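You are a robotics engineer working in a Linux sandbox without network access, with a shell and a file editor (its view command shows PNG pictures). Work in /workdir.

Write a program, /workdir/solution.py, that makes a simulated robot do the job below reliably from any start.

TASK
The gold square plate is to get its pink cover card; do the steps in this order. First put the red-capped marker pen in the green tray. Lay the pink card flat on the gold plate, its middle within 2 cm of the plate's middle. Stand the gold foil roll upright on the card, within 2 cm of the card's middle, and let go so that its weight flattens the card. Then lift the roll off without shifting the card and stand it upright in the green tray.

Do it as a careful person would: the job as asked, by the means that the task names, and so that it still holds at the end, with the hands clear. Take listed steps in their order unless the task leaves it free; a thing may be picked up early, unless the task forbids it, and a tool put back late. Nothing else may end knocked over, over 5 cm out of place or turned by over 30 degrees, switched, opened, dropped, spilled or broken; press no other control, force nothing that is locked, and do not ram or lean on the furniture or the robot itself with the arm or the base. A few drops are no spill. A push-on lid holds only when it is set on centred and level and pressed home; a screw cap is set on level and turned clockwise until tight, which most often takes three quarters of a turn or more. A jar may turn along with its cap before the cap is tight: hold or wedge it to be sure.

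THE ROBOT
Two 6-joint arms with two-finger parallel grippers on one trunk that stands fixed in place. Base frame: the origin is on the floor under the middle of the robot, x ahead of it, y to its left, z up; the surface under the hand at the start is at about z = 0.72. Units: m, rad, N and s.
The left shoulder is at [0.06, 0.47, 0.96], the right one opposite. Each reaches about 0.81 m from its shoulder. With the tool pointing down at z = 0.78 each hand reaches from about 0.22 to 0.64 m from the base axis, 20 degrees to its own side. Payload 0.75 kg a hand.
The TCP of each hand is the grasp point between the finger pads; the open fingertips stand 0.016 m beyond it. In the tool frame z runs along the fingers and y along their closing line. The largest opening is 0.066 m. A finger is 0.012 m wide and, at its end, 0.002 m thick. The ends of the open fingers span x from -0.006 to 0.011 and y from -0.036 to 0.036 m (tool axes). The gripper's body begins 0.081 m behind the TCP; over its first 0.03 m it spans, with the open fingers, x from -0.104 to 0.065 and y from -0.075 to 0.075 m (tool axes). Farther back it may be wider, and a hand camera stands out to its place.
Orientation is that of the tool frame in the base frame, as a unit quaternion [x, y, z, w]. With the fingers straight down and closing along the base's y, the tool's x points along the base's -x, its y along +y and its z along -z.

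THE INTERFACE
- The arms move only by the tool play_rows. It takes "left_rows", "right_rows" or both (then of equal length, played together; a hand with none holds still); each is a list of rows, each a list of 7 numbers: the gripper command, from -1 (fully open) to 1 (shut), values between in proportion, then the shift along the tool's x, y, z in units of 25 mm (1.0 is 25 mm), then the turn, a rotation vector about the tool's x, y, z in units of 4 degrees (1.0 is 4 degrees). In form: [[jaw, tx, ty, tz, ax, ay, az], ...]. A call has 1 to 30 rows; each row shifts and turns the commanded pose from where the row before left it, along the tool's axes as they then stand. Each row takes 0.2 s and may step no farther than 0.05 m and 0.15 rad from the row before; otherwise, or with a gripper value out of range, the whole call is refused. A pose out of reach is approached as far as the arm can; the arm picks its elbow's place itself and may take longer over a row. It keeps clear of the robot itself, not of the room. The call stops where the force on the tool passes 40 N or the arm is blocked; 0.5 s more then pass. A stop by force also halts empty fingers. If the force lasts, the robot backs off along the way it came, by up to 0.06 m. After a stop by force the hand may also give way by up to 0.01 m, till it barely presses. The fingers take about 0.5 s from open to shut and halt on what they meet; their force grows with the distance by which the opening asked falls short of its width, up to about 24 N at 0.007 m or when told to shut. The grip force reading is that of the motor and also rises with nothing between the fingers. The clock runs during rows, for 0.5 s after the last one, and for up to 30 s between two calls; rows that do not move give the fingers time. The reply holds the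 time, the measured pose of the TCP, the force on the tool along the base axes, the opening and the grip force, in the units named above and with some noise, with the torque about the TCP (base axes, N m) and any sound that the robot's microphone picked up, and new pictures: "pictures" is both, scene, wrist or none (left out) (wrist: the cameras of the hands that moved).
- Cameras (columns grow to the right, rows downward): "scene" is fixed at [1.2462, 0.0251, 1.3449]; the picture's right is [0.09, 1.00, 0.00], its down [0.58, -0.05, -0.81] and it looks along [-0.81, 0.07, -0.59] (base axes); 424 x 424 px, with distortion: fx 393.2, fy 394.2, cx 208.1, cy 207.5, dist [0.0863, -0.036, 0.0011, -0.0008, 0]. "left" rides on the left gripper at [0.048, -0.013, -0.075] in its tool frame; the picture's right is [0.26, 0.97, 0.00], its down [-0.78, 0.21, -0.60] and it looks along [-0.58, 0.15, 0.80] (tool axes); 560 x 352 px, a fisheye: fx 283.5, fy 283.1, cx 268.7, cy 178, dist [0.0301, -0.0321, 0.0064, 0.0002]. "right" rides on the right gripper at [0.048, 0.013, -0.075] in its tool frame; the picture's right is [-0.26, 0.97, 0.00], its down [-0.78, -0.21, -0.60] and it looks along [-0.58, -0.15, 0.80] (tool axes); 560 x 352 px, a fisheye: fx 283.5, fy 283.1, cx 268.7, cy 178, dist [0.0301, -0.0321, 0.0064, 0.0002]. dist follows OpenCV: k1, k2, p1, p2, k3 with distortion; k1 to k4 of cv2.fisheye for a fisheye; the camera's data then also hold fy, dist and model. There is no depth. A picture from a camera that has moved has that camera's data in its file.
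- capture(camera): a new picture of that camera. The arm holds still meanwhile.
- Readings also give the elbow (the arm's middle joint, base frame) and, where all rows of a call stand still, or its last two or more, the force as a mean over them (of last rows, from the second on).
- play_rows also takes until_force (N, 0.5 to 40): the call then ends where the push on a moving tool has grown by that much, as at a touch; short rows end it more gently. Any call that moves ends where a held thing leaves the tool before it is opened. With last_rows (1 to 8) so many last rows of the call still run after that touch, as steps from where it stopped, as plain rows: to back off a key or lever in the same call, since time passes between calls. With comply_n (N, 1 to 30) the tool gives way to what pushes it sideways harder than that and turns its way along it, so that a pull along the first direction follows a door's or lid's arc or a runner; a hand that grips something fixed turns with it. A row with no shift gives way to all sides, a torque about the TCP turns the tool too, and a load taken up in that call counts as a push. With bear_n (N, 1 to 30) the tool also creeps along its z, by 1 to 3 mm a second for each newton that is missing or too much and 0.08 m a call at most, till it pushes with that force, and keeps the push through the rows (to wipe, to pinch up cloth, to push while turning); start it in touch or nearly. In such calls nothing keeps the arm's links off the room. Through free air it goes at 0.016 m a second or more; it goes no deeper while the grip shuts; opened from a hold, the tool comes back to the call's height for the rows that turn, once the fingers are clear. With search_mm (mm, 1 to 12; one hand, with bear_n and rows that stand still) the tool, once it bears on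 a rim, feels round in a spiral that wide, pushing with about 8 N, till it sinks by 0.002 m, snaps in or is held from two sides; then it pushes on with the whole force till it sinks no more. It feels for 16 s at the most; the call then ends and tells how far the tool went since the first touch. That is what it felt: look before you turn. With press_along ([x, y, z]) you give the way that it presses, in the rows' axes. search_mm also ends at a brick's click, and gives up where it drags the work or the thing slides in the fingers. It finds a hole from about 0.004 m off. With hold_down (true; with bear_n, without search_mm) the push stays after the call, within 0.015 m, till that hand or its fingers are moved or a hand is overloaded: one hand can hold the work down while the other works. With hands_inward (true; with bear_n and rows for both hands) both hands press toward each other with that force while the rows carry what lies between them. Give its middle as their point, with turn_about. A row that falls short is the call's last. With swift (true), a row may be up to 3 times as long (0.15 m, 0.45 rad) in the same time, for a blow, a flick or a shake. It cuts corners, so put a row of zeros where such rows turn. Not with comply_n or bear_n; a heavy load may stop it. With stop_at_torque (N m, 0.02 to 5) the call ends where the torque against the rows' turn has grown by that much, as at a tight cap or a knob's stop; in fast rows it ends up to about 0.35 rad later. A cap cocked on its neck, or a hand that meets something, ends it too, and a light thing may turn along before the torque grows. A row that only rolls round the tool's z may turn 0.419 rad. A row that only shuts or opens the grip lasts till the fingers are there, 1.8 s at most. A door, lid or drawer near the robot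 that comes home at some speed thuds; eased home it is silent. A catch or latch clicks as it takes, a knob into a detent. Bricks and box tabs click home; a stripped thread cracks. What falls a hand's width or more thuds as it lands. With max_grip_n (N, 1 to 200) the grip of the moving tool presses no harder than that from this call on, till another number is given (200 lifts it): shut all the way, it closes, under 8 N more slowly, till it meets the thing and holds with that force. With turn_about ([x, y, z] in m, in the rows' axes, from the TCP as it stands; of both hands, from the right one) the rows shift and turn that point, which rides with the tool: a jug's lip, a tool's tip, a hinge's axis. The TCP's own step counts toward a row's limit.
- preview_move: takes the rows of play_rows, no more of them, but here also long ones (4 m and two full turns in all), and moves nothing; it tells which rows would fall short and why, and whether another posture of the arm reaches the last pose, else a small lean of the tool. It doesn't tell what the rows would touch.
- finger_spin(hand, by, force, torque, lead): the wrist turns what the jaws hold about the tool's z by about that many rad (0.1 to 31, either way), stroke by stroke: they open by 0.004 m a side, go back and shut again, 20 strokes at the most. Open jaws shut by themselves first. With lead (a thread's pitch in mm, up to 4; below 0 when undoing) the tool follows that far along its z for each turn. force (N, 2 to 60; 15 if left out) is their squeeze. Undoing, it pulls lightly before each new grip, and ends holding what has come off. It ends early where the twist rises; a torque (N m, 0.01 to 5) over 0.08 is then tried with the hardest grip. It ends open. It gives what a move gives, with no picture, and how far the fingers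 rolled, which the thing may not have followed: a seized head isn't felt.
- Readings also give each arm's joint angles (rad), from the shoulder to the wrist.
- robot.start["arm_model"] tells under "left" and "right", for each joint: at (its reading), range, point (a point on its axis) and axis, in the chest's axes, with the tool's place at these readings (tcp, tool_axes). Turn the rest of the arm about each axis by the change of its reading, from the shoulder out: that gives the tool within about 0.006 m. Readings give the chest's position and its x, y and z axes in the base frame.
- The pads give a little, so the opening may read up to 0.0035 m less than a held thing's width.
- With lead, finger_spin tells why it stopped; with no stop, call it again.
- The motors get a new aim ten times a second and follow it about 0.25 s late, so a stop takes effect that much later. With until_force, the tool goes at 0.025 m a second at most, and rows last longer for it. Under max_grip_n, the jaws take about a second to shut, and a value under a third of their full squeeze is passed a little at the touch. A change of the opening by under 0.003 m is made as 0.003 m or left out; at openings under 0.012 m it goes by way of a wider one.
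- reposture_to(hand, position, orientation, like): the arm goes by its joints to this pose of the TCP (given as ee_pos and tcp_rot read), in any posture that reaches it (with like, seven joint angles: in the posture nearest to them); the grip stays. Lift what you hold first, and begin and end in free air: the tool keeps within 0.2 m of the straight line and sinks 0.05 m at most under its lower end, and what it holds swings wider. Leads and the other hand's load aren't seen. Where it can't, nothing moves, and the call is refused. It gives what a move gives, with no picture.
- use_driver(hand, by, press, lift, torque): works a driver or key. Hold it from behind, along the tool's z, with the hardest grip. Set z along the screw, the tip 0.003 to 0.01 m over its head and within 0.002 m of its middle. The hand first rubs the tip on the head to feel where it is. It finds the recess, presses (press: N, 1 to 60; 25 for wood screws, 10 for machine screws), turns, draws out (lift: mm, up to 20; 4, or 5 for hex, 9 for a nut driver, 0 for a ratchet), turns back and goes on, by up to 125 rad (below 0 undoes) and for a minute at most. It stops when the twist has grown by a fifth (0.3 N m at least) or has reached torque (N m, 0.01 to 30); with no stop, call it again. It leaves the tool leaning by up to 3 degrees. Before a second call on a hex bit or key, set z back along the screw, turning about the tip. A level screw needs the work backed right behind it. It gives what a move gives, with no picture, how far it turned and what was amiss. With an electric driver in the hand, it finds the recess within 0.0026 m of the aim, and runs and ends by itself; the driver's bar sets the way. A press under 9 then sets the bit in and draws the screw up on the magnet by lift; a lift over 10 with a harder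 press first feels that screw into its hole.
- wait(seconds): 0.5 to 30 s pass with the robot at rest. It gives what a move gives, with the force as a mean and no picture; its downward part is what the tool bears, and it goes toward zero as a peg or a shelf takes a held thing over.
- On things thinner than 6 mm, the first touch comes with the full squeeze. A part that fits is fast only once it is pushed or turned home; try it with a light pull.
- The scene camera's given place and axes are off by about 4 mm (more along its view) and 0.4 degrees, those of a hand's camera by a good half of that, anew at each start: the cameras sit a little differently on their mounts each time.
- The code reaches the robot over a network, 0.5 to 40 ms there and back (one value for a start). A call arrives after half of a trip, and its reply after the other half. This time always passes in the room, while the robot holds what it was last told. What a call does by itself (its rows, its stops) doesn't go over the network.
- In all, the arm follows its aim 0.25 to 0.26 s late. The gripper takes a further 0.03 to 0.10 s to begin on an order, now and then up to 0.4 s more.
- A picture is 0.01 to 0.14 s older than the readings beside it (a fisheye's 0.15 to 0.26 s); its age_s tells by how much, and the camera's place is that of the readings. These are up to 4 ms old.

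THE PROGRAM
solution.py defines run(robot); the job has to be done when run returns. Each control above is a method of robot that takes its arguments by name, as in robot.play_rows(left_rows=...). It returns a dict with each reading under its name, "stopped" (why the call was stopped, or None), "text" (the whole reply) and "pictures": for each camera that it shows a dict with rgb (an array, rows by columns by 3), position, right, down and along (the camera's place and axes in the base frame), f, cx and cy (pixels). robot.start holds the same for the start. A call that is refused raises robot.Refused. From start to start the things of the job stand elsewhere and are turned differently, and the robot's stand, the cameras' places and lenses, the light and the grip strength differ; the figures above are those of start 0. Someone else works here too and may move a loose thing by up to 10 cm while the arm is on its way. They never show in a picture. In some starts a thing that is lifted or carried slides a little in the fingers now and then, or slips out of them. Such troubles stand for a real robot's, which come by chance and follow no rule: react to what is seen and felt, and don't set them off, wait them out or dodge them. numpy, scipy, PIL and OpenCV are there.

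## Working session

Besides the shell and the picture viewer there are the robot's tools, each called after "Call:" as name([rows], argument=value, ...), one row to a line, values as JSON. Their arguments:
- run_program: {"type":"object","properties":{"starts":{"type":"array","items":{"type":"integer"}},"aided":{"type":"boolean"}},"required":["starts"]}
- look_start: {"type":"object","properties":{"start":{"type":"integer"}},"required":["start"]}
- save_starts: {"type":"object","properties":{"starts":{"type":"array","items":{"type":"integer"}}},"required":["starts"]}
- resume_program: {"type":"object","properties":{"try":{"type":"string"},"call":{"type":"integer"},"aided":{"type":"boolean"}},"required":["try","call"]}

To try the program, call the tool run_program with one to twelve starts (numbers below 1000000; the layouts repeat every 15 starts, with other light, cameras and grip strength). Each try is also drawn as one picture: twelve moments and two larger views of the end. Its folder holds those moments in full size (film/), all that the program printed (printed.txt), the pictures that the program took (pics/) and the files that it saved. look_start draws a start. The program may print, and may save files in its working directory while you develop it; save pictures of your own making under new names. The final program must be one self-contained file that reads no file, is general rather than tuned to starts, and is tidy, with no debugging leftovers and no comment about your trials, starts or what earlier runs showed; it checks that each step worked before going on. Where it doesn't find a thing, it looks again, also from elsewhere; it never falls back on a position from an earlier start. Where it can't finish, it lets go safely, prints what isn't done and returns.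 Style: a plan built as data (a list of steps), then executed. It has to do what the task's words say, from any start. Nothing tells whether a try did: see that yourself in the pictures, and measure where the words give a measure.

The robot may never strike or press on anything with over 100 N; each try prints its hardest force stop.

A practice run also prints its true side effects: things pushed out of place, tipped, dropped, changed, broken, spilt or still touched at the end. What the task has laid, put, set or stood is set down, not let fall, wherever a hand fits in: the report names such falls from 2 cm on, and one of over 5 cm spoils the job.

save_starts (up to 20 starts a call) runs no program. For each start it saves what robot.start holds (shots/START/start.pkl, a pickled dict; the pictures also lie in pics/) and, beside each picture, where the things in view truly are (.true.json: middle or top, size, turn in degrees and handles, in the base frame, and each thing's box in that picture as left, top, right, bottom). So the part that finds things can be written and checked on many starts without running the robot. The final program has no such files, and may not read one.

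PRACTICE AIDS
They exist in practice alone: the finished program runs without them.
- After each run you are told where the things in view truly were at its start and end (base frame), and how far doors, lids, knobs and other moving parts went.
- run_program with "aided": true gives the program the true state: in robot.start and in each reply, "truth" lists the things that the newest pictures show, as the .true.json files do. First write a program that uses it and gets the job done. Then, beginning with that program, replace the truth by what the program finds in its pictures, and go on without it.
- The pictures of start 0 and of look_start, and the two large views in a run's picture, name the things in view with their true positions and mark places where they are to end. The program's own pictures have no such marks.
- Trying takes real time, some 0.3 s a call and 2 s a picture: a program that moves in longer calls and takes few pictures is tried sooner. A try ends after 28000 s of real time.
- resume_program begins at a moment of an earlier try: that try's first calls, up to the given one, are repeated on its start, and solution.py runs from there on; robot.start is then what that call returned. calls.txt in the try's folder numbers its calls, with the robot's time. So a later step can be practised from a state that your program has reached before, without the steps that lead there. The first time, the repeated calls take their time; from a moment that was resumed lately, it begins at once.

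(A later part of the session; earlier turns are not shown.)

View /workdir/pics/table.png

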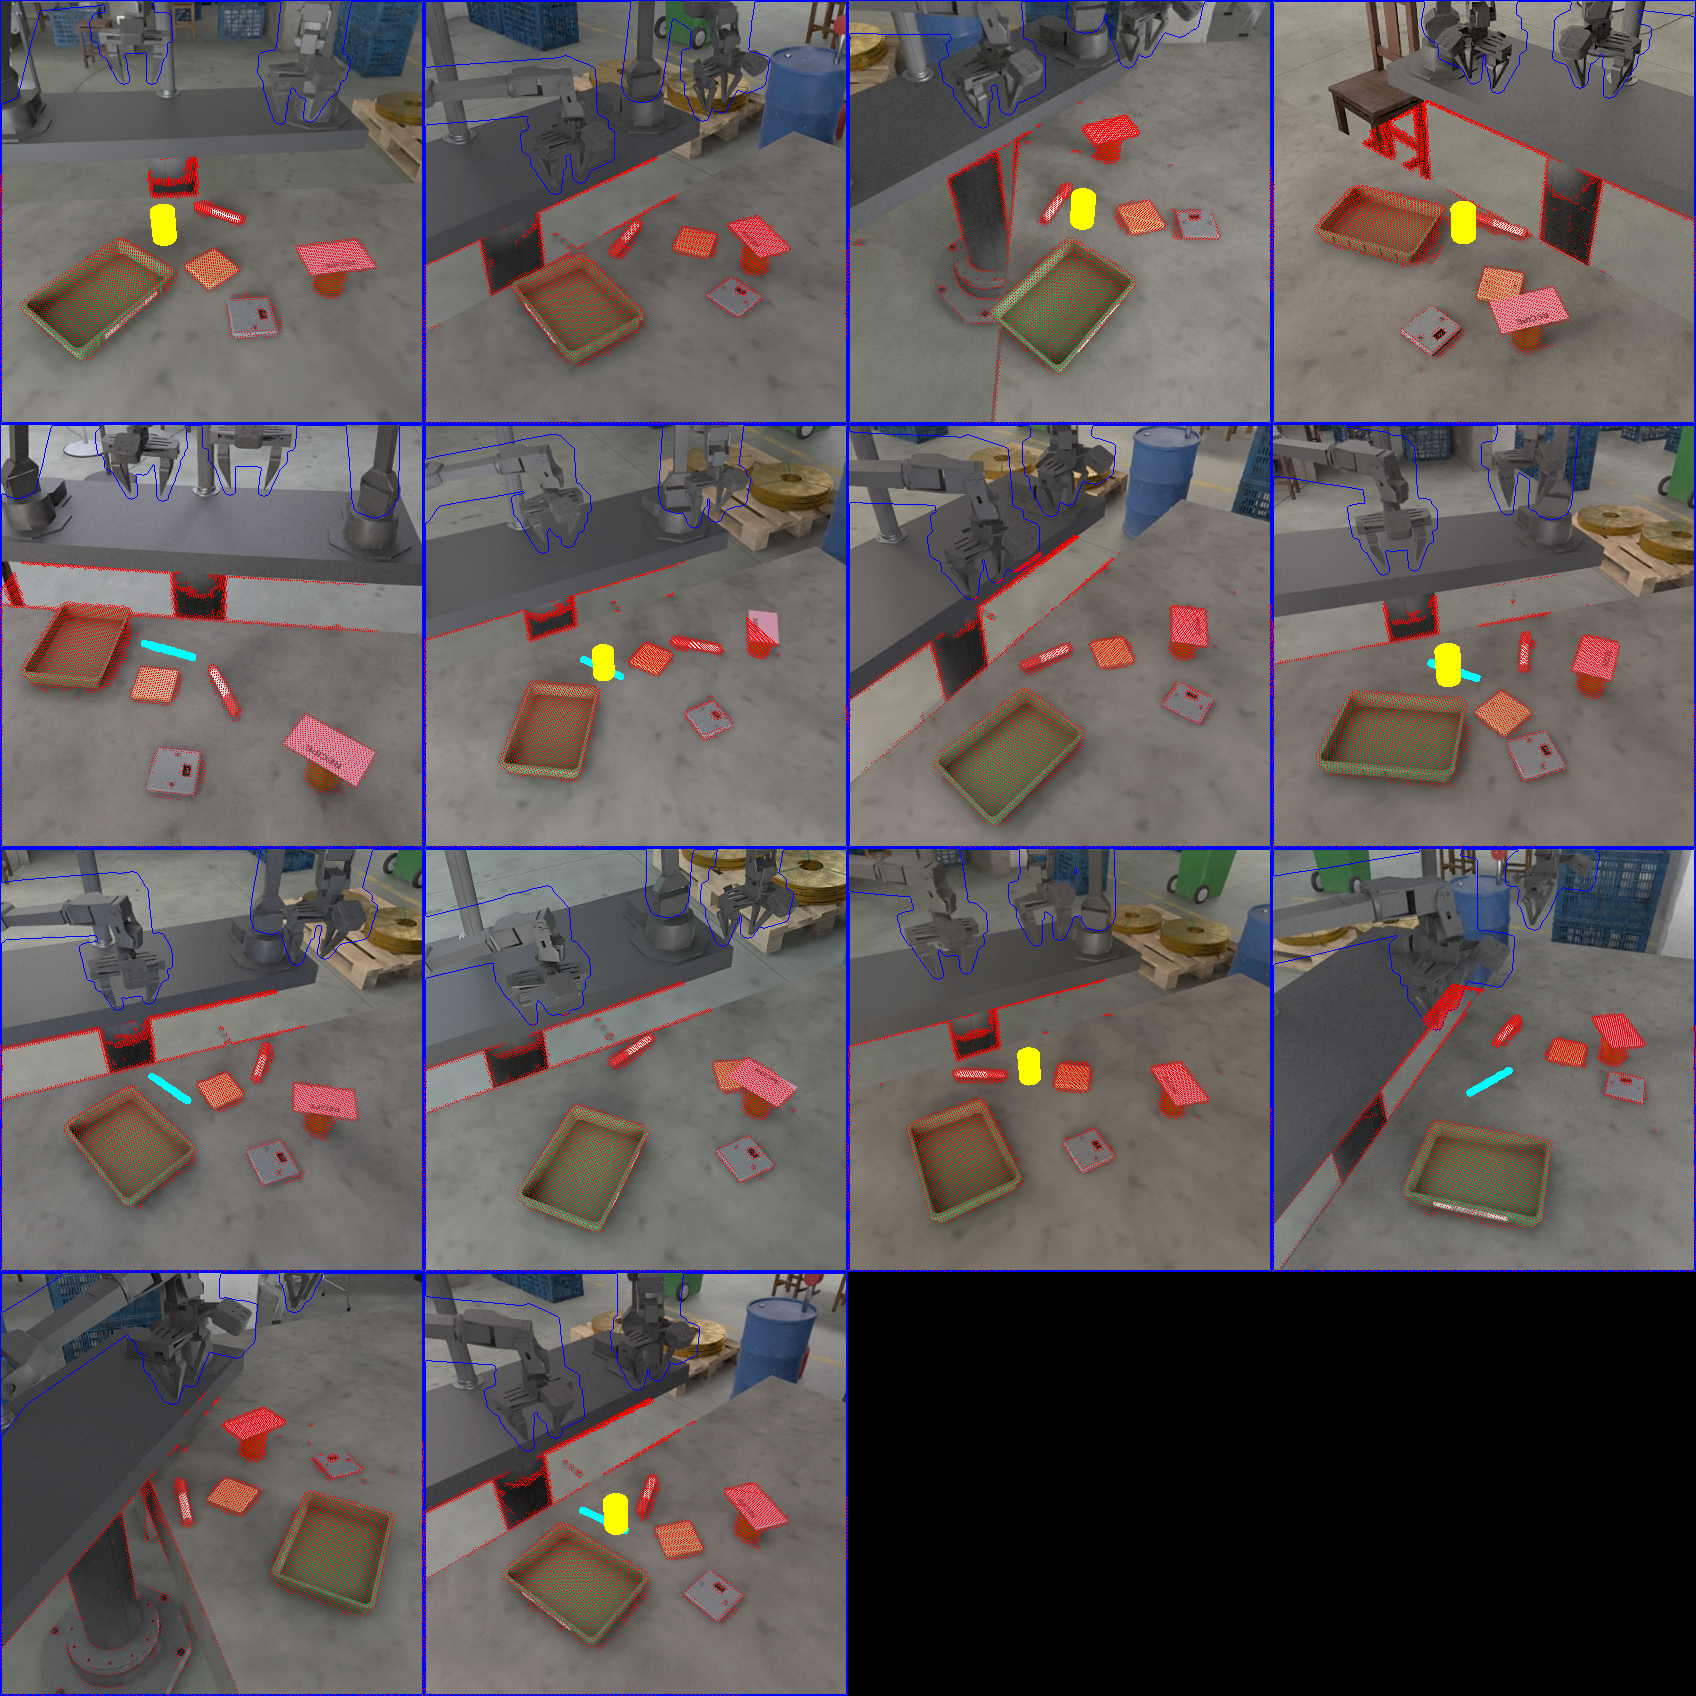

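```bash
cd /workdir && wc -l src/* && cat src/a_geometry.py src/b_vision.py
```

```text
  234 src/a_geometry.py
  334 src/b_vision.py
  217 src/c_arm.py
  259 src/d_planner.py
 1044 total
"""Cover the gold plate with the pink card, press it with the foil roll, and tidy pen and roll into the tray.

The scene camera keeps a model of where the things are. Before each grip and each release the hand's
own camera finds where the fingers truly are in that model. The job itself is PLAN, at the end.
"""
import itertools
from collections import namedtuple
from functools import partial

import cv2
import numpy as np
from scipy.spatial import ConvexHull, KDTree
from scipy.spatial.transform import Rotation

# ---------------------------------------------------------------- geometry

TABLE = 0.72
UP = np.array([0.0, 0.0, 1.0])
deg = np.radians


class Trouble(Exception):
    """A step did not go as it should; the robot looks again and tries anew."""


class Pose:
    """A place p and a rotation matrix R, or a whole array of them."""

    def __init__(self, p=(0, 0, 0), R=np.eye(3)):
        self.p, self.R = np.array(p, float), np.array(R, float)

    def __matmul__(self, other):
        return Pose(self.p + (self.R @ other.p[..., None])[..., 0], self.R @ other.R)

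    def __getitem__(self, index):
        return Pose(self.p[index], self.R[index])

    def inv(self):
        return Pose(-self.p @ self.R, self.R.T)

    def place(self, points):
        return points @ np.swapaxes(self.R, -1, -2) + self.p[..., None, :]

    def local(self, points):
        return (points - self.p) @ self.R

    def moved(self, shift, turn=None):
        """Shifted, and turned about its own origin, both along the outer axes."""
        return Pose(self.p + shift, self.R if turn is None else rotation(turn) @ self.R)

    def offset(self, other):
        """The shift and the turn, as six numbers, that take the other pose to this one."""
        return np.r_[self.p - other.p, Rotation.from_matrix(self.R @ other.R.T).as_rotvec()]

    def near(self, other, shift, turn):
        offset = self.offset(other)
        return norm(offset[:3]) < shift and norm(offset[3:]) < turn

    @property
    def yaw(self):
        return bearing(self.R[..., 0])


def rotation(vector):
    return cv2.Rodrigues(np.array(vector, float))[0]


def about(axis, angle):
    i, j = (axis + 1) % 3, (axis + 2) % 3
    R = np.zeros(np.shape(angle) + (3, 3))
    R[..., axis, axis] = 1
    R[..., i, i] = R[..., j, j] = np.cos(angle)
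    R[..., j, i], R[..., i, j] = np.sin(angle), -np.sin(angle)
    return R


rot_x, rot_y, rot_z = (partial(about, axis) for axis in range(3))


def pointing(heading, dip, roll=0.0):
    """Tool axes: fingers toward the heading, dipped below level; at roll 0 they close level, camera below."""
    return rot_z(heading) @ rot_y(np.pi / 2 + dip) @ rot_z(roll)


def norm(vectors):
    return np.linalg.norm(vectors, axis=-1)


def unit(vectors):
    return vectors / np.maximum(norm(vectors), 1e-12)[..., None]


def bearing(vectors):
    return np.arctan2(vectors[..., 1], vectors[..., 0])


def apart(a, b):
    """Distance between points as seen from above."""
    return norm(a[..., :2] - b[..., :2])


def excess(value, start, scale):
    """A cost that is nil up to start and reaches 1 a scale farther on; a scale below 0 counts downward."""
    return np.maximum((value - start) / scale, 0) ** 2


def block(*axes):
    """All combinations of the given values, one to a row."""
    return np.array(list(itertools.product(*axes)), float).reshape(-1, len(axes))


def rounded(length, width, corner, z):
    """Points round a level rectangle with round corners."""
    angles = np.concatenate([np.linspace(k, k + 1, 4) * np.pi / 2 for k in range(4)])
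    signs = np.repeat([[1, 1], [-1, 1], [-1, -1], [1, -1]], 4, axis=0)
    xy = signs * [length / 2 - corner, width / 2 - corner] + corner * np.c_[np.cos(angles), np.sin(angles)]
    return np.c_[xy, np.full(len(xy), z)]


def turned(profile, sides=24):
    """Points on a body turned about z, from (z, radius) pairs."""
    angles = np.arange(sides) * 2 * np.pi / sides
    return np.vstack([np.c_[r * np.cos(angles), r * np.sin(angles), np.full(sides, z)] for z, r in profile])


# ---------------------------------------------------------------- the things

GREY, PINK, GOLD, GREEN, RED, WHITE = range(6)

# half: half of the size; parts: convex pieces with their colours; yaws: the turns that look different.
Shape = namedtuple('Shape', 'half parts yaws saturation')
SHAPES = {
    'tray': Shape(np.array([0.125, 0.090, 0.0175]),
                  [(GREEN, np.vstack([rounded(0.250, 0.180, 0.015, 0.0175), rounded(0.250, 0.180, 0.015, 0.0145),
                                      rounded(0.230, 0.160, 0.010, -0.0175)]))],
                  deg([0, 45, 90, 135]), (0.2, 1.0)),
    'card': Shape(np.array([0.0635, 0.038, 0.001]),
                  [(PINK, block((-0.0635, 0.0635), (-0.038, 0.038), (-0.0008, 0.0008)))],
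                  deg([0, 45, 90, 135]), (0.1, 1.0)),
    'roll': Shape(np.array([0.028, 0.028, 0.0415]),
                  [(GOLD, turned([(-0.0405, 0.028), (0.0405, 0.028)]))],
                  deg([0]), (0.56, 1.0)),
    'plate': Shape(np.array([0.043, 0.043, 0.0045]),
                   [(GOLD, np.vstack([rounded(0.086, 0.086, 0.004, -0.0045), rounded(0.086, 0.086, 0.004, 0.002),
                                      rounded(0.082, 0.082, 0.003, 0.0045)]))],
                   deg([0, 30, 60]), (0.1, 0.62)),
    'pen': Shape(np.array([0.0675, 0.009, 0.009]),
                 [(colour, turned(profile, 12)[:, [2, 0, 1]]) for colour, profile in (
                     (RED, [(0.0165, 0.009), (0.062, 0.0085), (0.0675, 0.006)]),
                     (RED, [(-0.0675, 0.007), (-0.0615, 0.008)]),
                     (WHITE, [(-0.0615, 0.008), (0.0145, 0.008)]))],
                 deg(range(0, 360, 45)), (0.0, 1.0)),
}
BODY = {name: np.vstack([points for _, points in shape.parts]) for name, shape in SHAPES.items()}
SURFACE = {'pen': turned([(along, 0.009) for along in np.linspace(-0.0675, 0.0675, 10)], 4)[:, [2, 0, 1]],
           'card': block(np.linspace(-0.0635, 0.0635, 7), np.linspace(-0.038, 0.038, 5), [0]),
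           'roll': turned([(along, 0.028) for along in np.linspace(-0.0415, 0.0415, 4)], 12)}
AXIS = {'pen': 0, 'roll': 2}
TRAY_FLOOR = TABLE + 0.003
TRAY_INSIDE = np.array([0.111, 0.076])


def span(name, pose):
    """The heights of a thing's lowest and highest points."""
    half, up = SHAPES[name].half, np.abs(pose.R[2])
    reach = half @ up
    if name in AXIS:
        reach = half[AXIS[name]] * up[AXIS[name]] + half[1] * norm(np.delete(up, AXIS[name]))
    return pose.p[2] - reach, pose.p[2] + reach


def gap(name, pose, points):
    """Distance of points from a thing; below zero inside it. The tray counts as its four walls."""
    local, half = np.abs(pose.local(points)), SHAPES[name].half
    beyond = local - half
    if name == 'roll':
        beyond[..., 0], beyond[..., 1] = norm(local[..., :2]) - half[0], -1
    if name == 'tray':
        inner = (TRAY_INSIDE - local[..., :2]).min(-1)
        beyond[..., 0] = np.where(inner > 0, inner, beyond[..., 0])
    return norm(np.maximum(beyond, 0)) + np.minimum(beyond.max(-1), 0)


def in_tray(things, points):
    return (np.abs(things['tray'].local(points)[..., :2]) < TRAY_INSIDE + 0.004).all(-1)


def support(name, spot, things):
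    """The height of what bears a thing whose middle is over that spot."""
    height = TABLE
    bearers = {'card': ('plate', 'roll'), 'roll': ('plate', 'card'), 'pen': ('plate', 'card')}.get(name, ())
    for other in bearers:
        if other in things and (other != 'card' or things[other].p[2] < TABLE + 0.03):
            if gap(other, things[other], np.r_[spot[:2], things[other].p[2]]) < 0:
                height = max(height, span(other, things[other])[1])
    if bearers and 'tray' in things and in_tray(things, spot):
        height = max(height, TRAY_FLOOR)
    return height


# ---------------------------------------------------------------- the hand's shape, in the tool frame

OPEN = 0.066
FINGER = np.array([[9.5, 0, 16], [0, 0, 16], [9.5, 2, 16], [0, 2, 16],
                   [21, 4.5, -36], [21, 23, -36], [-24, 6, -52], [-18, 24, -52]]) / 1000
KNUCKLE = np.vstack([block((0.028, -0.010), (0.005, 0.025), (-0.042, -0.056)),
                     block((0.016, -0.030), (0.005, 0.030), (-0.056, -0.081))])
HAND_BODY = [block((-0.028, 0.028), (-0.075, -0.04, 0.0, 0.04, 0.075), (-0.081, -0.111)),
             block((0.030, 0.068), (-0.03, 0.0, 0.03), (-0.075, -0.115)),
             block((-0.060, -0.104), (-0.025, 0.025), (-0.081, -0.130)),
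             block((-0.038, 0.038), (-0.038, 0.038), (-0.12, -0.16, -0.20, -0.23))]
# Straight edges of an open finger, by which a hand's camera finds how it sits on its mount.
FINGER_EDGES = np.array([[[-0.2, 32.7, 15.1], [-19.3, 37.9, -38.9]], [[8.6, 35.2, 16.7], [17.3, 52.0, -25.1]],
                         [[9.6, 32.8, 15.0], [0.8, 32.6, 14.8]], [[3.2, 35.0, -4.5], [9.8, 37.2, -34.0]]]) / 1000


def finger_parts(opening):
    return [(part + [0, opening / 2, 0]) * [1, side, 1] for side in (1, -1) for part in (FINGER, KNUCKLE)]


def filled(corners):
    """A convex part's corners with the points midway between them."""
    return np.unique((corners[:, None] + corners).reshape(-1, 3) / 2, axis=0)


def finger_points(opening):
    points = np.vstack([filled(FINGER), KNUCKLE]) + [0, opening / 2, 0]
    return np.vstack([points, points * [1, -1, 1]])


BODY_POINTS = np.vstack(HAND_BODY)
PAD = np.array([0.004, 0.0, 0.008])


# ---------------------------------------------------------------- pictures

def sample(image, uv):
    """The image's values at sub-pixel places given as (rows, columns, 2)."""
    return cv2.remap(image, uv.astype(np.float32), None, cv2.INTER_LINEAR, borderMode=cv2.BORDER_REPLICATE)


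def grown(mask, pixels):
    disc = cv2.getStructuringElement(cv2.MORPH_ELLIPSE, (2 * pixels + 1, 2 * pixels + 1))
    return cv2.dilate(mask.astype(np.uint8), disc) > 0


def in_work_area(points):
    return (points[..., 0] > 0.1) & (points[..., 0] < 0.95) & (np.abs(points[..., 1]) < 1.0)


class Lens:
    """Turns pixels into rays of the camera's own frame, and back."""

    def __init__(self, picture):
        self.fisheye = picture['model'] == 'fisheye'
        self.f, self.dist = picture['f'], np.array(picture['dist'], float)
        self.K = np.array([[self.f, 0, picture['cx']], [0, picture['fy'], picture['cy']], [0, 0, 1]])
        self.shape = picture['rgb'].shape[:2]

    def rays(self, uv):
        undistort = cv2.fisheye.undistortPoints if self.fisheye else cv2.undistortPoints
        xy = undistort(np.array(uv, float).reshape(-1, 1, 2), self.K, self.dist)[:, 0]
        return unit(np.c_[xy, np.ones(len(xy))])

    def pixels(self, points):
        k, off_axis = self.dist, np.maximum(np.hypot(points[:, 0], points[:, 1]), 1e-9)
        angle = np.arctan2(off_axis, points[:, 2])
        if self.fisheye:
            a2 = np.minimum(angle, 1.3) ** 2
            xy = points[:, :2] * (angle * (1 + a2 * np.polyval(k[3::-1], a2)) / off_axis)[:, None]
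        else:
            xy = points[:, :2] * (np.tan(np.minimum(angle, 1.3)) / off_axis)[:, None]
            x, y = np.clip(xy, -0.8, 0.8).T
            r2 = x * x + y * y
            xy = xy * (1 + k[0] * r2 + k[1] * r2 ** 2)[:, None] + np.c_[
                2 * k[2] * x * y + k[3] * (r2 + 2 * x * x), k[2] * (r2 + 2 * y * y) + 2 * k[3] * x * y]
        return xy @ self.K[:2, :2] + self.K[:2, 2]


def silhouette(points):
    """The corners, in order, of a convex body's outline as seen from the origin."""
    directions = unit(points)
    pole = unit(directions.mean(0))
    for _ in range(20):
        lean = directions @ pole
        if lean.min() > 0.1:
            break
        pole = unit(pole + 0.2 * directions[lean.argmin()])
    across = unit(np.cross(pole, [0.6, 0.8, 0.01]))
    flat = directions @ np.c_[across, np.cross(pole, across)] / np.maximum(directions @ pole, 0.02)[:, None]
    return points[cv2.convexHull(flat.astype(np.float32), returnPoints=False)[:, 0]]


def picture_pose(picture):
    return Pose(picture['position'], np.array([picture['right'], picture['down'], picture['along']]).T)


Outline = namedtuple('Outline', 'rays normals beside')


class View:
    """A picture sorted into the things' colours. A hand's view has a mount: its pose in the tool frame."""

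    def __init__(self, picture, camera, blockers, mount=None):
        self.lens, self.camera, self.mount = Lens(picture), camera, mount
        rows, columns = np.indices(self.lens.shape)
        self.hidden = grown(self.mask(blockers, camera), 5)
        self.hidden[[0, 1, -2, -1]] = self.hidden[:, [0, 1, -2, -1]] = True
        if self.lens.fisheye:
            self.hidden |= np.hypot(columns - picture['cx'], rows - picture['cy']) > 1.07 * self.lens.f
        rgb = cv2.GaussianBlur(picture['rgb'].astype(np.float32), (0, 0), 0.7)
        self.rgb = rgb / self.table_colour(rgb, np.c_[columns[::8, ::8].ravel(), rows[::8, ::8].ravel()])
        self.labels, self.saturation = self.sort_colours()
        self.outlines = {colour: self.trace(colour) for colour in (PINK, GOLD, GREEN, RED, WHITE)}

    def mask(self, bodies, camera):
        """The pixels that convex bodies cover."""
        mask = np.zeros(self.lens.shape, np.uint8)
        for body in bodies:
            corners = silhouette(camera.local(body))
            edges = np.linspace(corners, np.roll(corners, -1, 0), 6, endpoint=False, axis=1).reshape(-1, 3)
            if (unit(edges)[:, 2] > 0.3).any():
                cv2.fillPoly(mask, [np.round(self.lens.pixels(edges) * 8).astype(np.int32)], 1, shift=3)
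        return mask > 0

    def on_plane(self, uv, height):
        """Where pixels meet a level plane; far away for those that look above it."""
        rays = self.lens.rays(uv) @ self.camera.R.T
        return self.camera.p + rays * ((height - self.camera.p[2]) / np.minimum(rays[:, 2], -1e-3))[:, None]

    def table_colour(self, rgb, uv):
        uv = uv[~self.hidden[uv[:, 1], uv[:, 0]]]
        on_table = in_work_area(self.on_plane(uv, TABLE))
        colours = rgb[uv[:, 1], uv[:, 0]] + 1
        dull = (np.ptp(colours, axis=1) < 0.33 * colours.max(1)) & (colours.max(1) < 200)
        colours = colours[next(keep for keep in (dull & on_table, dull, dull | True) if keep.sum() > 30)]
        brightness = colours.mean(1, keepdims=True)
        return (np.median(colours / brightness, 0) * np.median(brightness)).astype(np.float32)

    def sort_colours(self):
        hue, saturation, value = cv2.split(cv2.cvtColor(self.rgb, cv2.COLOR_RGB2HSV))
        chroma = saturation * value
        labels = np.zeros(self.lens.shape, np.uint8)
        labels[(hue > 295) & (hue <= 343) & (saturation > 0.17) & (chroma > 0.22)] = PINK
        labels[(hue > 17) & (hue < 65) & (saturation > np.where(value > 1.6, 0.1, 0.22)) & (chroma > 0.20)] = GOLD
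        labels[(hue > 100) & (hue < 175) & (saturation > 0.22) & (chroma > 0.10)] = GREEN
        red = ((hue > 343) | (hue < 13)) & (saturation > 0.38) & (chroma > 0.3)
        labels[red & ~grown(labels == PINK, 1) | red & (saturation > 0.5)] = RED
        if self.mount is None:
            around = cv2.morphologyEx(value, cv2.MORPH_OPEN, np.ones((19, 19)))
            white = np.isin(labels, (GREY, GOLD)) & (saturation < 0.25) & (value > 1.55 * around) & (value > 1.4)
            _, blobs = cv2.connectedComponents(white.astype(np.uint8))
            labels[white & np.isin(blobs, blobs[grown(labels == RED, 3)])] = WHITE
        for colour in (PINK, GOLD, GREEN, RED, WHITE):
            _, blobs, stats, _ = cv2.connectedComponentsWithStats((labels == colour).astype(np.uint8))
            labels[(labels == colour) & (stats[blobs, cv2.CC_STAT_AREA] < 8)] = GREY
        return labels, saturation

    def trace(self, colour):
        """Sub-pixel points along the outer edges of a colour, with their normals and what lies beside them."""
        mask = (self.labels == colour).astype(np.uint8)
        contours, _ = cv2.findContours(mask, cv2.RETR_EXTERNAL, cv2.CHAIN_APPROX_NONE)
        points = np.vstack([c[::1 + len(c) // 150, 0] for c in contours] + [np.zeros((0, 2), int)])
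        points = points[~self.hidden[points[:, 1], points[:, 0]]]
        if len(points) == 0:
            return Outline(np.zeros((0, 3)), np.zeros((0, 3)), np.zeros(0, int))
        cv2.drawContours(mask, contours, -1, 1, -1)
        soft = cv2.GaussianBlur(mask.astype(np.float32), (0, 0), 1.8)
        normals = -unit(np.stack([cv2.Sobel(soft, -1, *d)[points[:, 1], points[:, 0]] for d in ((1, 0), (0, 1))], 1))
        line = points[:, None] + normals[:, None] * np.arange(-2.0, 3.01, 0.5)[:, None]
        profile = sample(self.rgb, line)
        if colour != WHITE:
            profile = profile - 0.8 * profile.mean(2, keepdims=True)
        step = profile[:, 0] - profile[:, -1]
        share = np.einsum('nkc,nc->nk', profile - profile[:, -1:], step) / ((step ** 2).sum(1)[:, None] + 1e-9)
        edge = points + normals * (0.5 * np.clip(share, 0, 1).sum(1) - 2.25)[:, None]
        outside = np.clip(np.round(line[:, -1]).astype(int), 0, np.array(self.lens.shape[::-1]) - 1)
        rays = self.lens.rays(edge)
        tangents = self.lens.rays(edge + normals[:, ::-1] * [-1, 1]) - rays
        return Outline(rays, unit(np.cross(tangents, rays)), self.labels[outside[:, 1], outside[:, 0]])

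    def seen_from(self, poses):
        return self.camera if self.mount is None or 'hand' not in poses else poses['hand'] @ self.mount

    def colours_before(self, name, poses):
        """The colours of those things that would cover this one where they overlap in the picture."""
        eye, own = self.seen_from(poses).p, poses[name]
        colours = []
        for other in set(poses) & set(SHAPES) - {name}:
            pose = poses[other]
            nearer = np.linalg.norm(pose.p - eye) < np.linalg.norm(own.p - eye)
            if pose.p[2] > span(name, own)[1] or (nearer and own.p[2] < span(other, pose)[1]):
                colours += [colour for colour, _ in SHAPES[other].parts]
        return [colour for colour in colours if colour != SHAPES[name].parts[0][0]]

    def evidence(self, name, poses):
        """The share of a thing that should be in sight, and how well the picture bears it out (up to 1)."""
        camera, pose = self.seen_from(poses), poses[name]
        parts = [(colour, pose.place(points)) for colour, points in SHAPES[name].parts if colour != WHITE
                 or self.mount is None]
        inside = self.mask([points for _, points in parts], camera)
        if inside.sum() < 20:
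            return 0.0, 0.0
        coloured = np.isin(self.labels, [colour for colour, _ in parts])
        covered = self.hidden | grown(np.isin(self.labels, self.colours_before(name, poses)), 1)
        core = inside & ~grown(~inside, 1) & ~covered
        if core.sum() < 15:
            return 0.0, 0.0
        twin = {'roll': 'plate', 'plate': 'roll'}.get(name)
        if twin in poses:
            covered = covered | grown(self.mask([poses[twin].place(BODY[twin])], camera), 3)
        ring = grown(inside, 5) & ~grown(inside, 2) & ~covered
        match = coloured[core].mean() - 2 * (coloured[ring].mean() if ring.any() else 0.0)
        lowest, highest = SHAPES[name].saturation
        if (core & coloured).any() and not lowest <= np.median(self.saturation[core & coloured]) <= highest:
            match -= 0.45
        corners = self.lens.pixels(camera.local(np.vstack([points for _, points in parts])))
        framed = ((corners >= 0) & (corners < self.lens.shape[::-1])).all(1).mean()
        return max(framed, 0.2) * core.sum() / (inside & ~grown(~inside, 1)).sum(), match


def finger_contrast(picture, mount):
    """How sharp the picture is across the open fingers' edges, for each trial shift of the camera's mount."""
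    lens = Lens(picture)
    ends = np.vstack([FINGER_EDGES, FINGER_EDGES * [1, -1, 1]])
    counts = np.ceil(np.linalg.norm(ends[:, 1] - ends[:, 0], axis=1) / 0.003).astype(int) + 3
    points = np.vstack([np.linspace(a, b, n + 2)[1:-1] for (a, b), n in zip(ends, counts)])
    along = np.repeat(unit(ends[:, 1] - ends[:, 0]), counts, axis=0)
    uv = lens.pixels(mount.local(points))
    normals = unit(lens.pixels(mount.local(points + 0.001 * along)) - uv)[:, ::-1] * [-1, 1]
    slopes = np.stack([((lens.pixels(mount.local(points - 0.001 * axis)) - uv) * normals).sum(1) / 0.001
                       for axis in np.eye(3)], 1)
    grey = np.log(cv2.GaussianBlur(picture['rgb'].astype(np.float32).mean(2), (0, 0), 1.0) + 12)
    steps = np.arange(-60, 60.1, 0.5)
    profile = sample(grey, uv[:, None] + normals[:, None] * steps[:, None])
    sharpness = np.sqrt(np.abs(np.gradient(profile, axis=1)) + 0.004)
    index = np.clip(np.round((MOUNT_SHIFTS @ slopes.T - steps[0]) * 2).astype(int), 0, len(steps) - 1)
    return sharpness[np.arange(len(points)), index].mean(1)


MOUNT_SHIFTS = block(*[np.arange(-0.008, 0.0081, 0.0005)] * 3)


# ---------------------------------------------------------------- fitting the model to pictures

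def slack(shift, lift, tilt, turn):
    """How far a pose may be off, as a covariance: sideways and upward in m, tilted and turned in degrees."""
    return np.diag([shift, shift, lift, deg(tilt), deg(tilt), deg(turn)]) ** 2


def match_outline(view, camera, body, outline, scale):
    """For outline points: their miss in pixels from a convex body's outline, its normal there and its point."""
    corners = silhouette(camera.local(body))
    following = np.roll(corners, -1, 0)
    normals = unit(np.cross(corners, following))
    normals *= -np.sign((normals @ corners.mean(0)).sum())
    misses = view.lens.f * outline.rays @ normals.T
    agreement = outline.normals @ normals.T
    edge = (misses - 6 * scale * (1 - agreement)).argmax(1)
    each = np.arange(len(edge))
    a, b, normal = corners[edge], following[edge], normals[edge]
    side = np.cross(outline.rays, normal)
    from_a, from_b = (a * side).sum(1), (b * side).sum(1)
    point = a + (b - a) * np.clip(from_a / (from_a - from_b + 1e-12), 0, 1)[:, None]
    miss = misses[each, edge]
    distance = np.maximum(np.abs(miss), misses.max(1)) + np.where(agreement[each, edge] < 0.75, 1e3, 0)
    return miss, distance, normal @ camera.R.T, camera.place(point)


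def fit(views, poses, slacks, held=None, scales=(40, 30, 24, 16, 10, 6, 4, 3, 2, 2, 2, 2)):
    """Move the poses named in slacks, 'hand' among them, till the things' outlines lie on the pictures' edges.

    The held thing rides with the hand, and its slack is along the hand's axes. Returns the poses and
    the slack that is left in them.
    """
    prior, poses = poses, dict(poses)
    columns = {name: slice(6 * i, 6 * i + 6) for i, name in enumerate(slacks)}
    names = [name for name in poses if name in SHAPES]
    pieces = [(view, colour, [(name, points, ~np.isin(outline.beside, view.colours_before(name, poses)))
                              for name in names for tint, points in SHAPES[name].parts if tint == colour])
              for view in views for colour, outline in view.outlines.items() if len(outline.rays)]
    pieces = [(view, colour, parts) for view, colour, parts in pieces
              if any(name in slacks for name, _, _ in parts) or (parts and view.mount and 'hand' in slacks)]
    for scale in scales:
        normal_matrix, gradient = np.zeros((6 * len(slacks),) * 2), np.zeros(6 * len(slacks))
        for name, spread in slacks.items():
            expected, axes = prior[name], np.eye(3)
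            if name == held:
                expected, axes = poses['hand'] @ prior['hand'].inv() @ expected, poses['hand'].R
            axes = np.kron(np.eye(2), axes)
            weight = axes @ np.linalg.inv(spread) @ axes.T
            normal_matrix[columns[name], columns[name]] = weight
            gradient[columns[name]] = weight @ poses[name].offset(expected)
        for view, colour, parts in pieces:
            camera, width = view.seen_from(poses), scale if view.mount else max(scale / 3, 1.0)
            matches = [match_outline(view, camera, poses[name].place(points), view.outlines[colour], width)
                       for name, points, _ in parts]
            owner = np.argmin([distance for _, distance, _, _ in matches], 0)
            for i, ((name, _, usable), (miss, distance, normal, point)) in enumerate(zip(parts, matches)):
                weight = np.where((owner == i) & usable, np.maximum(1 - (distance / (2.5 * width)) ** 2, 0) ** 2, 0)
                weight *= min(1.0, (25 if view.mount else 10) / (weight.sum() + 1e-9)) / max(1.0, width / 2) ** 2
                push = -view.lens.f * normal / np.linalg.norm(point - camera.p, axis=1)[:, None]
                jacobian = np.zeros((len(miss), len(gradient)))
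                for mover, share in ((name, 1), ('hand', (name == held) - (view.mount is not None))):
                    if mover in slacks:
                        jacobian[:, columns[mover]] = share * np.c_[push, np.cross(point - poses[mover].p, push)]
                normal_matrix += jacobian.T @ (jacobian * weight[:, None])
                gradient += jacobian.T @ (miss * weight)
        step, hand = -np.linalg.solve(normal_matrix, gradient), poses.get('hand')
        for name in slacks:
            poses[name] = poses[name].moved(step[columns[name]][:3], step[columns[name]][3:])
        if held and 'hand' in slacks:
            poses[held] = poses['hand'] @ hand.inv() @ poses[held]
    covariance = np.linalg.inv(normal_matrix)
    return poses, {name: covariance[part, part] for name, part in columns.items()}


def rested(view, name, pose, things, height=None):
    """Fit a thing that rests on something, from a guess; returns its pose, share in sight and match."""
    for scales in ((30, 20, 12, 8, 5, 3, 3), (6, 4, 3, 3)):
        floor = support(name, pose.p, things) if height is None else height
        pose = pose.moved((floor - span(name, pose)[0]) * UP)
        pose = fit([view], {**things, name: pose}, {name: slack(0.05, 1e-5, 0.01, 60)}, scales=scales)[0][name]
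    return (pose, *view.evidence(name, {**things, name: pose}))


def search(view, name, things):
    """Look all over a picture for a thing, in each way that it can rest; returns its pose or None."""
    others = {other: pose for other, pose in things.items() if other != name}
    shape = SHAPES[name]
    attitudes = list(rot_z(shape.yaws))
    if name == 'roll':
        attitudes += list(rot_z(deg([0, 45, 90, 135])) @ rot_y(np.pi / 2))
    heights = [None, TABLE + 2 * SHAPES['roll'].half[2]] if name == 'card' else [None]
    mask = view.labels == shape.parts[0][0]
    blobs = [mask]
    if shape.parts[0][0] == GOLD:
        blobs.append(mask & (view.saturation > shape.saturation[0]) & (view.saturation < shape.saturation[1]))
    seeds = []
    for blob in blobs:
        _, _, stats, centres = cv2.connectedComponentsWithStats(blob.astype(np.uint8))
        for area, centre in zip(stats[1:, cv2.CC_STAT_AREA], centres[1:]):
            spot = view.on_plane(centre, TABLE + shape.half[2])[0]
            size = area * (norm(spot - view.camera.p) / view.lens.f) ** 2
            if in_work_area(spot) and size > 0.15 * shape.half[0] * shape.half[1] and all(
                    norm(centre - seed) > 3 for _, seed in seeds):
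                seeds.append((size, centre))
    best, best_score = None, 0.0
    for (_, centre), height, R in itertools.product(sorted(seeds, key=lambda s: -s[0])[:6], heights, attitudes):
        spot = view.on_plane(centre, (height or TABLE) + shape.half[2])[0]
        pose, share, match = rested(view, name, Pose(spot - (0.042 * R[:, 0] if name == 'pen' else 0), R), others,
                                    height)
        score = match + 0.2 * share + 0.05 * (pose.R[2, 2] > 0.9)
        if share > 0.2 and match > 0.65 and score > best_score and in_work_area(pose.p):
            best, best_score = pose, score
    return best


def clutter(view):
    """The points of the table's plane that the picture does not show to be plain and empty."""
    spots = block(np.arange(0.1, 0.9, 0.005), np.arange(-0.5, 0.5, 0.005), [TABLE])
    shade = np.log(cv2.GaussianBlur(view.rgb, (0, 0), 0.8) + 0.15)
    edges = np.hypot(cv2.Sobel(shade, -1, 1, 0), cv2.Sobel(shade, -1, 0, 1)).max(2) / 8
    busy = (edges > 0.055) | (view.labels != GREY) | view.hidden
    uv = view.lens.pixels(view.camera.local(spots)).reshape(-1, 200, 2)
    return spots[sample(busy.astype(np.float32), uv).ravel() > 0.3]
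```

```bash
cd /workdir && cat src/c_arm.py
```

```text
# ---------------------------------------------------------------- an arm

SHOULDER, WRIST = 1, 4
STRAIGHT_WRIST = 0.28
SAME_ERROR = np.r_[deg([1.0, 1.0, 1.5, 2.5, 2.5, 3.0]), 0.008, 0.008]
LOCAL_ERROR = np.r_[0.0025, 0.0025, 0.0025, deg([0.6, 0.6, 0.6])]


class Arm:
    """An arm's six joints, its moves, and what is known of how far its readings are off.

    The error has fourteen numbers: an offset for each joint, a level shift against the scene camera, and a
    shift and turn that hold only near the place where they were found.
    """

    def __init__(self, robot, side):
        self.robot, self.side = robot, side
        start, model = robot.start, robot.start['arm_model'][side]
        points = np.array(model['point'])
        upper = points[3] - points[1]
        self.shoulder = start['chest position'] + points[1]
        self.lengths = norm(np.array([upper, points[5] - points[3], model['tcp'] - points[5]]))
        self.crank = np.arctan2(norm(upper[:2]), upper[2]) - model['at'][1]
        self.sense = np.sign(model['axis'][0][2])
        self.limits = np.delete(model['range'], 2, 0).T
        self.read(start)
        self.aim, self.opening = self.q, OPEN
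        # Friction leaves a joint this far from its aim after it has risen (first row) or fallen (second row).
        self.play = np.array([[-3, 0, -4, -5, -2, -3], [3, 32, 10, 5, 8, 3]]) / 1000
        self.error, self.doubt = np.zeros(14), np.diag(np.r_[SAME_ERROR, LOCAL_ERROR] ** 2)
        self.checked_at = self.pose
        shift = self.sensitivity()[:3] * (np.arange(14) < 6)
        gain = self.doubt @ shift.T @ np.linalg.inv(shift @ self.doubt @ shift.T + 0.006 ** 2 * np.eye(3))
        self.doubt -= gain @ shift @ self.doubt
        self.given_mount = self.chain(self.q)[2].inv() @ picture_pose(start['pictures'][side])
        self.mount, self.mount_scores = self.given_mount, 0.0

    # ---- kinematics

    def chain(self, q):
        """The elbow, the wrist and the tool's pose at these joint angles."""
        a, b, c, d, e, f = np.moveaxis(q, -1, 0)
        base = rot_z(self.sense * a)
        elbow = self.shoulder + self.lengths[0] * (base @ rot_y(b + self.crank))[..., 2]
        forearm = base @ rot_y(b + c)
        wrist = elbow + self.lengths[1] * forearm[..., 2]
        R = forearm @ rot_z(self.sense * d) @ rot_y(e) @ rot_z(self.sense * f)
        return elbow, wrist, Pose(wrist + self.lengths[2] * R[..., 2], R)

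    def pose_at(self, q, error=None):
        """Where the tool truly is when the joints read so."""
        error = self.error if error is None else error
        return self.chain(q + error[:6])[2].moved(error[8:11] + [*error[6:8], 0], error[11:])

    @property
    def pose(self):
        return self.pose_at(self.q)

    @property
    def branch(self):
        return np.sign(self.q[WRIST])

    def solve(self, pose, branch):
        """The readings that truly give these poses, the wrist bent to one side; NaN where out of reach."""
        pose = pose.moved(-self.error[8:11] - [*self.error[6:8], 0], -self.error[11:])
        upper, fore, hand = self.lengths
        wrist = pose.p - hand * pose.R[..., 2] - self.shoulder
        turn, out, up, far = bearing(wrist), norm(wrist[..., :2]), wrist[..., 2], norm(wrist)
        cosine = (upper ** 2 + far ** 2 - fore ** 2) / (2 * upper * far)
        lean = np.arctan2(out, up) - np.arccos(np.where(np.abs(cosine) < 1, cosine, np.nan))
        slope = np.arctan2(out - upper * np.sin(lean), up - upper * np.cos(lean))
        M = np.swapaxes(rot_z(turn) @ rot_y(slope), -1, -2) @ pose.R
        side = np.asarray(branch)[..., None]
        q = np.stack([self.sense * turn, lean - self.crank, slope - lean + self.crank,
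                      self.sense * bearing(side * M[..., :, 2]), branch * np.arccos(np.clip(M[..., 2, 2], -1, 1)),
                      self.sense * bearing(side * M[..., 2, :] * [-1, 1, 1])], -1)
        return q - self.error[:6]

    def strain(self, q):
        """The cost of postures near a limit, a straight elbow or a straight wrist; infinite for those past it."""
        spare = np.minimum(q - self.limits[0], self.limits[1] - q) * [1, 3, 1, 1, 1, 1]
        elbow, wrist = q[..., 2] - self.crank, np.abs(q[..., WRIST])
        cost = (excess(spare, 0.5, -0.4).sum(-1) + excess(elbow, 0.8, -0.5) + excess(elbow, 2.3, 0.3)
                + excess(wrist, 0.7, -0.35) + 0.03 * q[..., 3] ** 2)
        return np.where((spare.min(-1) > 0.1) & (elbow > 0.25) & (wrist > STRAIGHT_WRIST + 0.04), cost, np.inf)

    def at_height(self, q, height):
        """The same postures with the shoulder turned so that the tool is at this height."""
        q = np.array(q)
        for _ in range(3):
            tool = self.pose_at(q).p
            q[..., SHOULDER] += (tool[..., 2] - height) / np.maximum(apart(tool, self.shoulder), 0.2)
        return q

    def bodies(self):
        """Convex bodies that cover the arm; the first four are the fingers."""
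        elbow, wrist, _ = self.chain(self.q + self.error[:6])
        joint = 0.045 * unit(block((-1, 0, 1), (-1, 0, 1), (-1, 0, 1)))
        links = [np.vstack([a + joint, b + joint]) for a, b in ((self.shoulder, elbow), (elbow, wrist))]
        return [self.pose.place(part) for part in finger_parts(self.width) + HAND_BODY] + links

    # ---- the error in the readings

    def sensitivity(self):
        pose = self.pose
        return np.array([self.pose_at(self.q, self.error + 1e-4 * e).offset(pose) for e in np.eye(14)]).T / 1e-4

    def expected(self):
        """The hand's pose and its slack, once the local error has faded with the way gone since the last look."""
        way = self.pose.offset(self.checked_at)
        kept = np.r_[np.ones(8), np.full(6, 0.93 * np.exp(-norm(way[:3]) / 0.2 - norm(way[3:])))]
        self.error = kept * self.error
        self.doubt = np.outer(kept, kept) * self.doubt + np.diag((1 - kept ** 2) * np.r_[SAME_ERROR, LOCAL_ERROR] ** 2)
        self.checked_at, H = self.pose, self.sensitivity()
        return self.pose, H @ self.doubt @ H.T

    def correct(self, found, slack_left):
        """Take in where a picture shows the hand to be; False, and no change, if that cannot be so."""
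        H = self.sensitivity()
        expected = H @ self.doubt @ H.T
        surprise = found.offset(self.pose)
        if surprise @ np.linalg.solve(expected, surprise) > 60:
            return False
        gain = self.doubt @ H.T @ np.linalg.inv(expected)
        self.error = self.error + gain @ surprise
        self.error[8:] += found.offset(self.pose)
        self.doubt = self.doubt - gain @ (expected - slack_left) @ gain.T
        return True

    def find_mount(self, picture):
        if self.width > OPEN - 0.001:
            self.mount_scores = self.mount_scores + finger_contrast(picture, self.given_mount)
            self.mount = self.given_mount.moved(MOUNT_SHIFTS[self.mount_scores.argmax()])

    # ---- moves

    def read(self, reply):
        self.q = np.delete(np.array(reply[self.side + '_joint angles'], float), 2)
        self.width, self.squeeze = reply[self.side + '_width'], reply[self.side + '_gripper_force']

    def call(self, control, **arguments):
        try:
            reply = getattr(self.robot, control)(**arguments)
        except self.robot.Refused as refusal:
            raise Trouble(f'the {self.side} arm refused a move: {refusal}') from None
        self.read(reply)
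        if reply['stopped']:
            self.aim = self.q
            raise Trouble(f"the {self.side} arm stopped: {reply['stopped']}")

    def play_aims(self, aims, openings):
        """Send the commanded joint angles and openings as rows of the tool's own steps."""
        rows, before = [], self.aim
        for aim, opening in zip(aims, openings):
            way = self.chain(aim)[2].offset(self.chain(before)[2])
            pieces = int(max(norm(way[:3]) / 0.045, norm(way[3:]) / 0.135)) + 1
            for after in np.linspace(before, aim, pieces + 1)[1:]:
                step = (self.chain(before)[2].inv() @ self.chain(after)[2]).offset(Pose())
                rows.append((after, opening, [1 - 2 * opening / OPEN, *step[:3] / 0.025, *step[3:] / deg(4)]))
                before = after
        for first in range(0, len(rows), 30):
            batch = rows[first:first + 30]
            self.opening = batch[-1][1]
            self.call('play_rows', **{self.side + '_rows': [[float(v) for v in row] for _, _, row in batch]})
            self.aim = batch[-1][0]

    def follow(self, path, opening=None, free=True):
        """Go through joint angles, leading each joint by its play, which a move through free air teaches."""
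        lag, aims = self.q - self.aim, []
        for before, q in zip([self.q, *path], path):
            lag = np.clip(lag - 20 * (q - before), *self.play)
            aims.append(q - lag)
        self.play_aims(aims, np.linspace(self.opening, self.opening if opening is None else opening, len(aims) + 1)[1:])
        if free:
            led = lag == self.play
            self.play += np.clip(self.q - path[-1], -0.015, 0.015) * (0.35 * led.any(0) + 0.4 * led)
            self.play.sort(0)

    def move(self, pose, step=0.015, within=np.inf, opening=None, free=True):
        """Move the tool along a straight line, then trim till it is within that distance of the pose."""
        start = self.pose
        way = pose.offset(start)
        shares = eased(max(norm(way[:3]) / step, norm(way[3:]) / (5 * step)))
        path = np.array([self.solve(start.moved(share * way[:3], share * way[3:]), self.branch) for share in shares])
        if not (np.all((path > self.limits[0]) & (path < self.limits[1])) and np.abs(path[:, WRIST]).min() > 0.15
                and np.abs(np.diff([self.q, *path], axis=0)).max() < 1):
            raise Trouble(f'the {self.side} arm cannot go straight to where it should')
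        self.follow(path, opening, free)
        for _ in range(3):
            if norm(self.pose.p - pose.p) > within:
                self.follow(path[-1:])

    def sweep(self, path):
        """Follow a long path; where it takes the wrist through straight, the arm gets past that by its joints."""
        bent = np.flatnonzero(np.abs(path[:, WRIST]) > STRAIGHT_WRIST)
        here, there = (bent[(path[bent, WRIST] * self.branch > 0) == same] for same in (True, False))
        if len(here):
            self.follow(path[:here[-1] + 1])
        if len(there):
            q = path[there[0]]
            tool = self.chain(q)[2]
            self.call('reposture_to', hand=self.side, position=tool.p.tolist(),
                      orientation=Rotation.from_matrix(tool.R).as_quat().tolist(), like=np.insert(q, 2, 0).tolist())
            self.aim = q
            self.follow(path[there[0]:])

    def set_opening(self, opening, rows=1):
        if opening != self.opening:
            self.play_aims([self.aim] * (rows + 1), [*np.linspace(self.opening, opening, rows + 1)[1:], opening])


def eased(steps):
    """Shares of a way, about that many steps long, that set out and arrive gently."""
    shares = np.linspace(0, 1, int(1.3 * steps) + 3)[1:]
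    return 0.3 * shares + 0.7 * shares ** 2 * (3 - 2 * shares)
```

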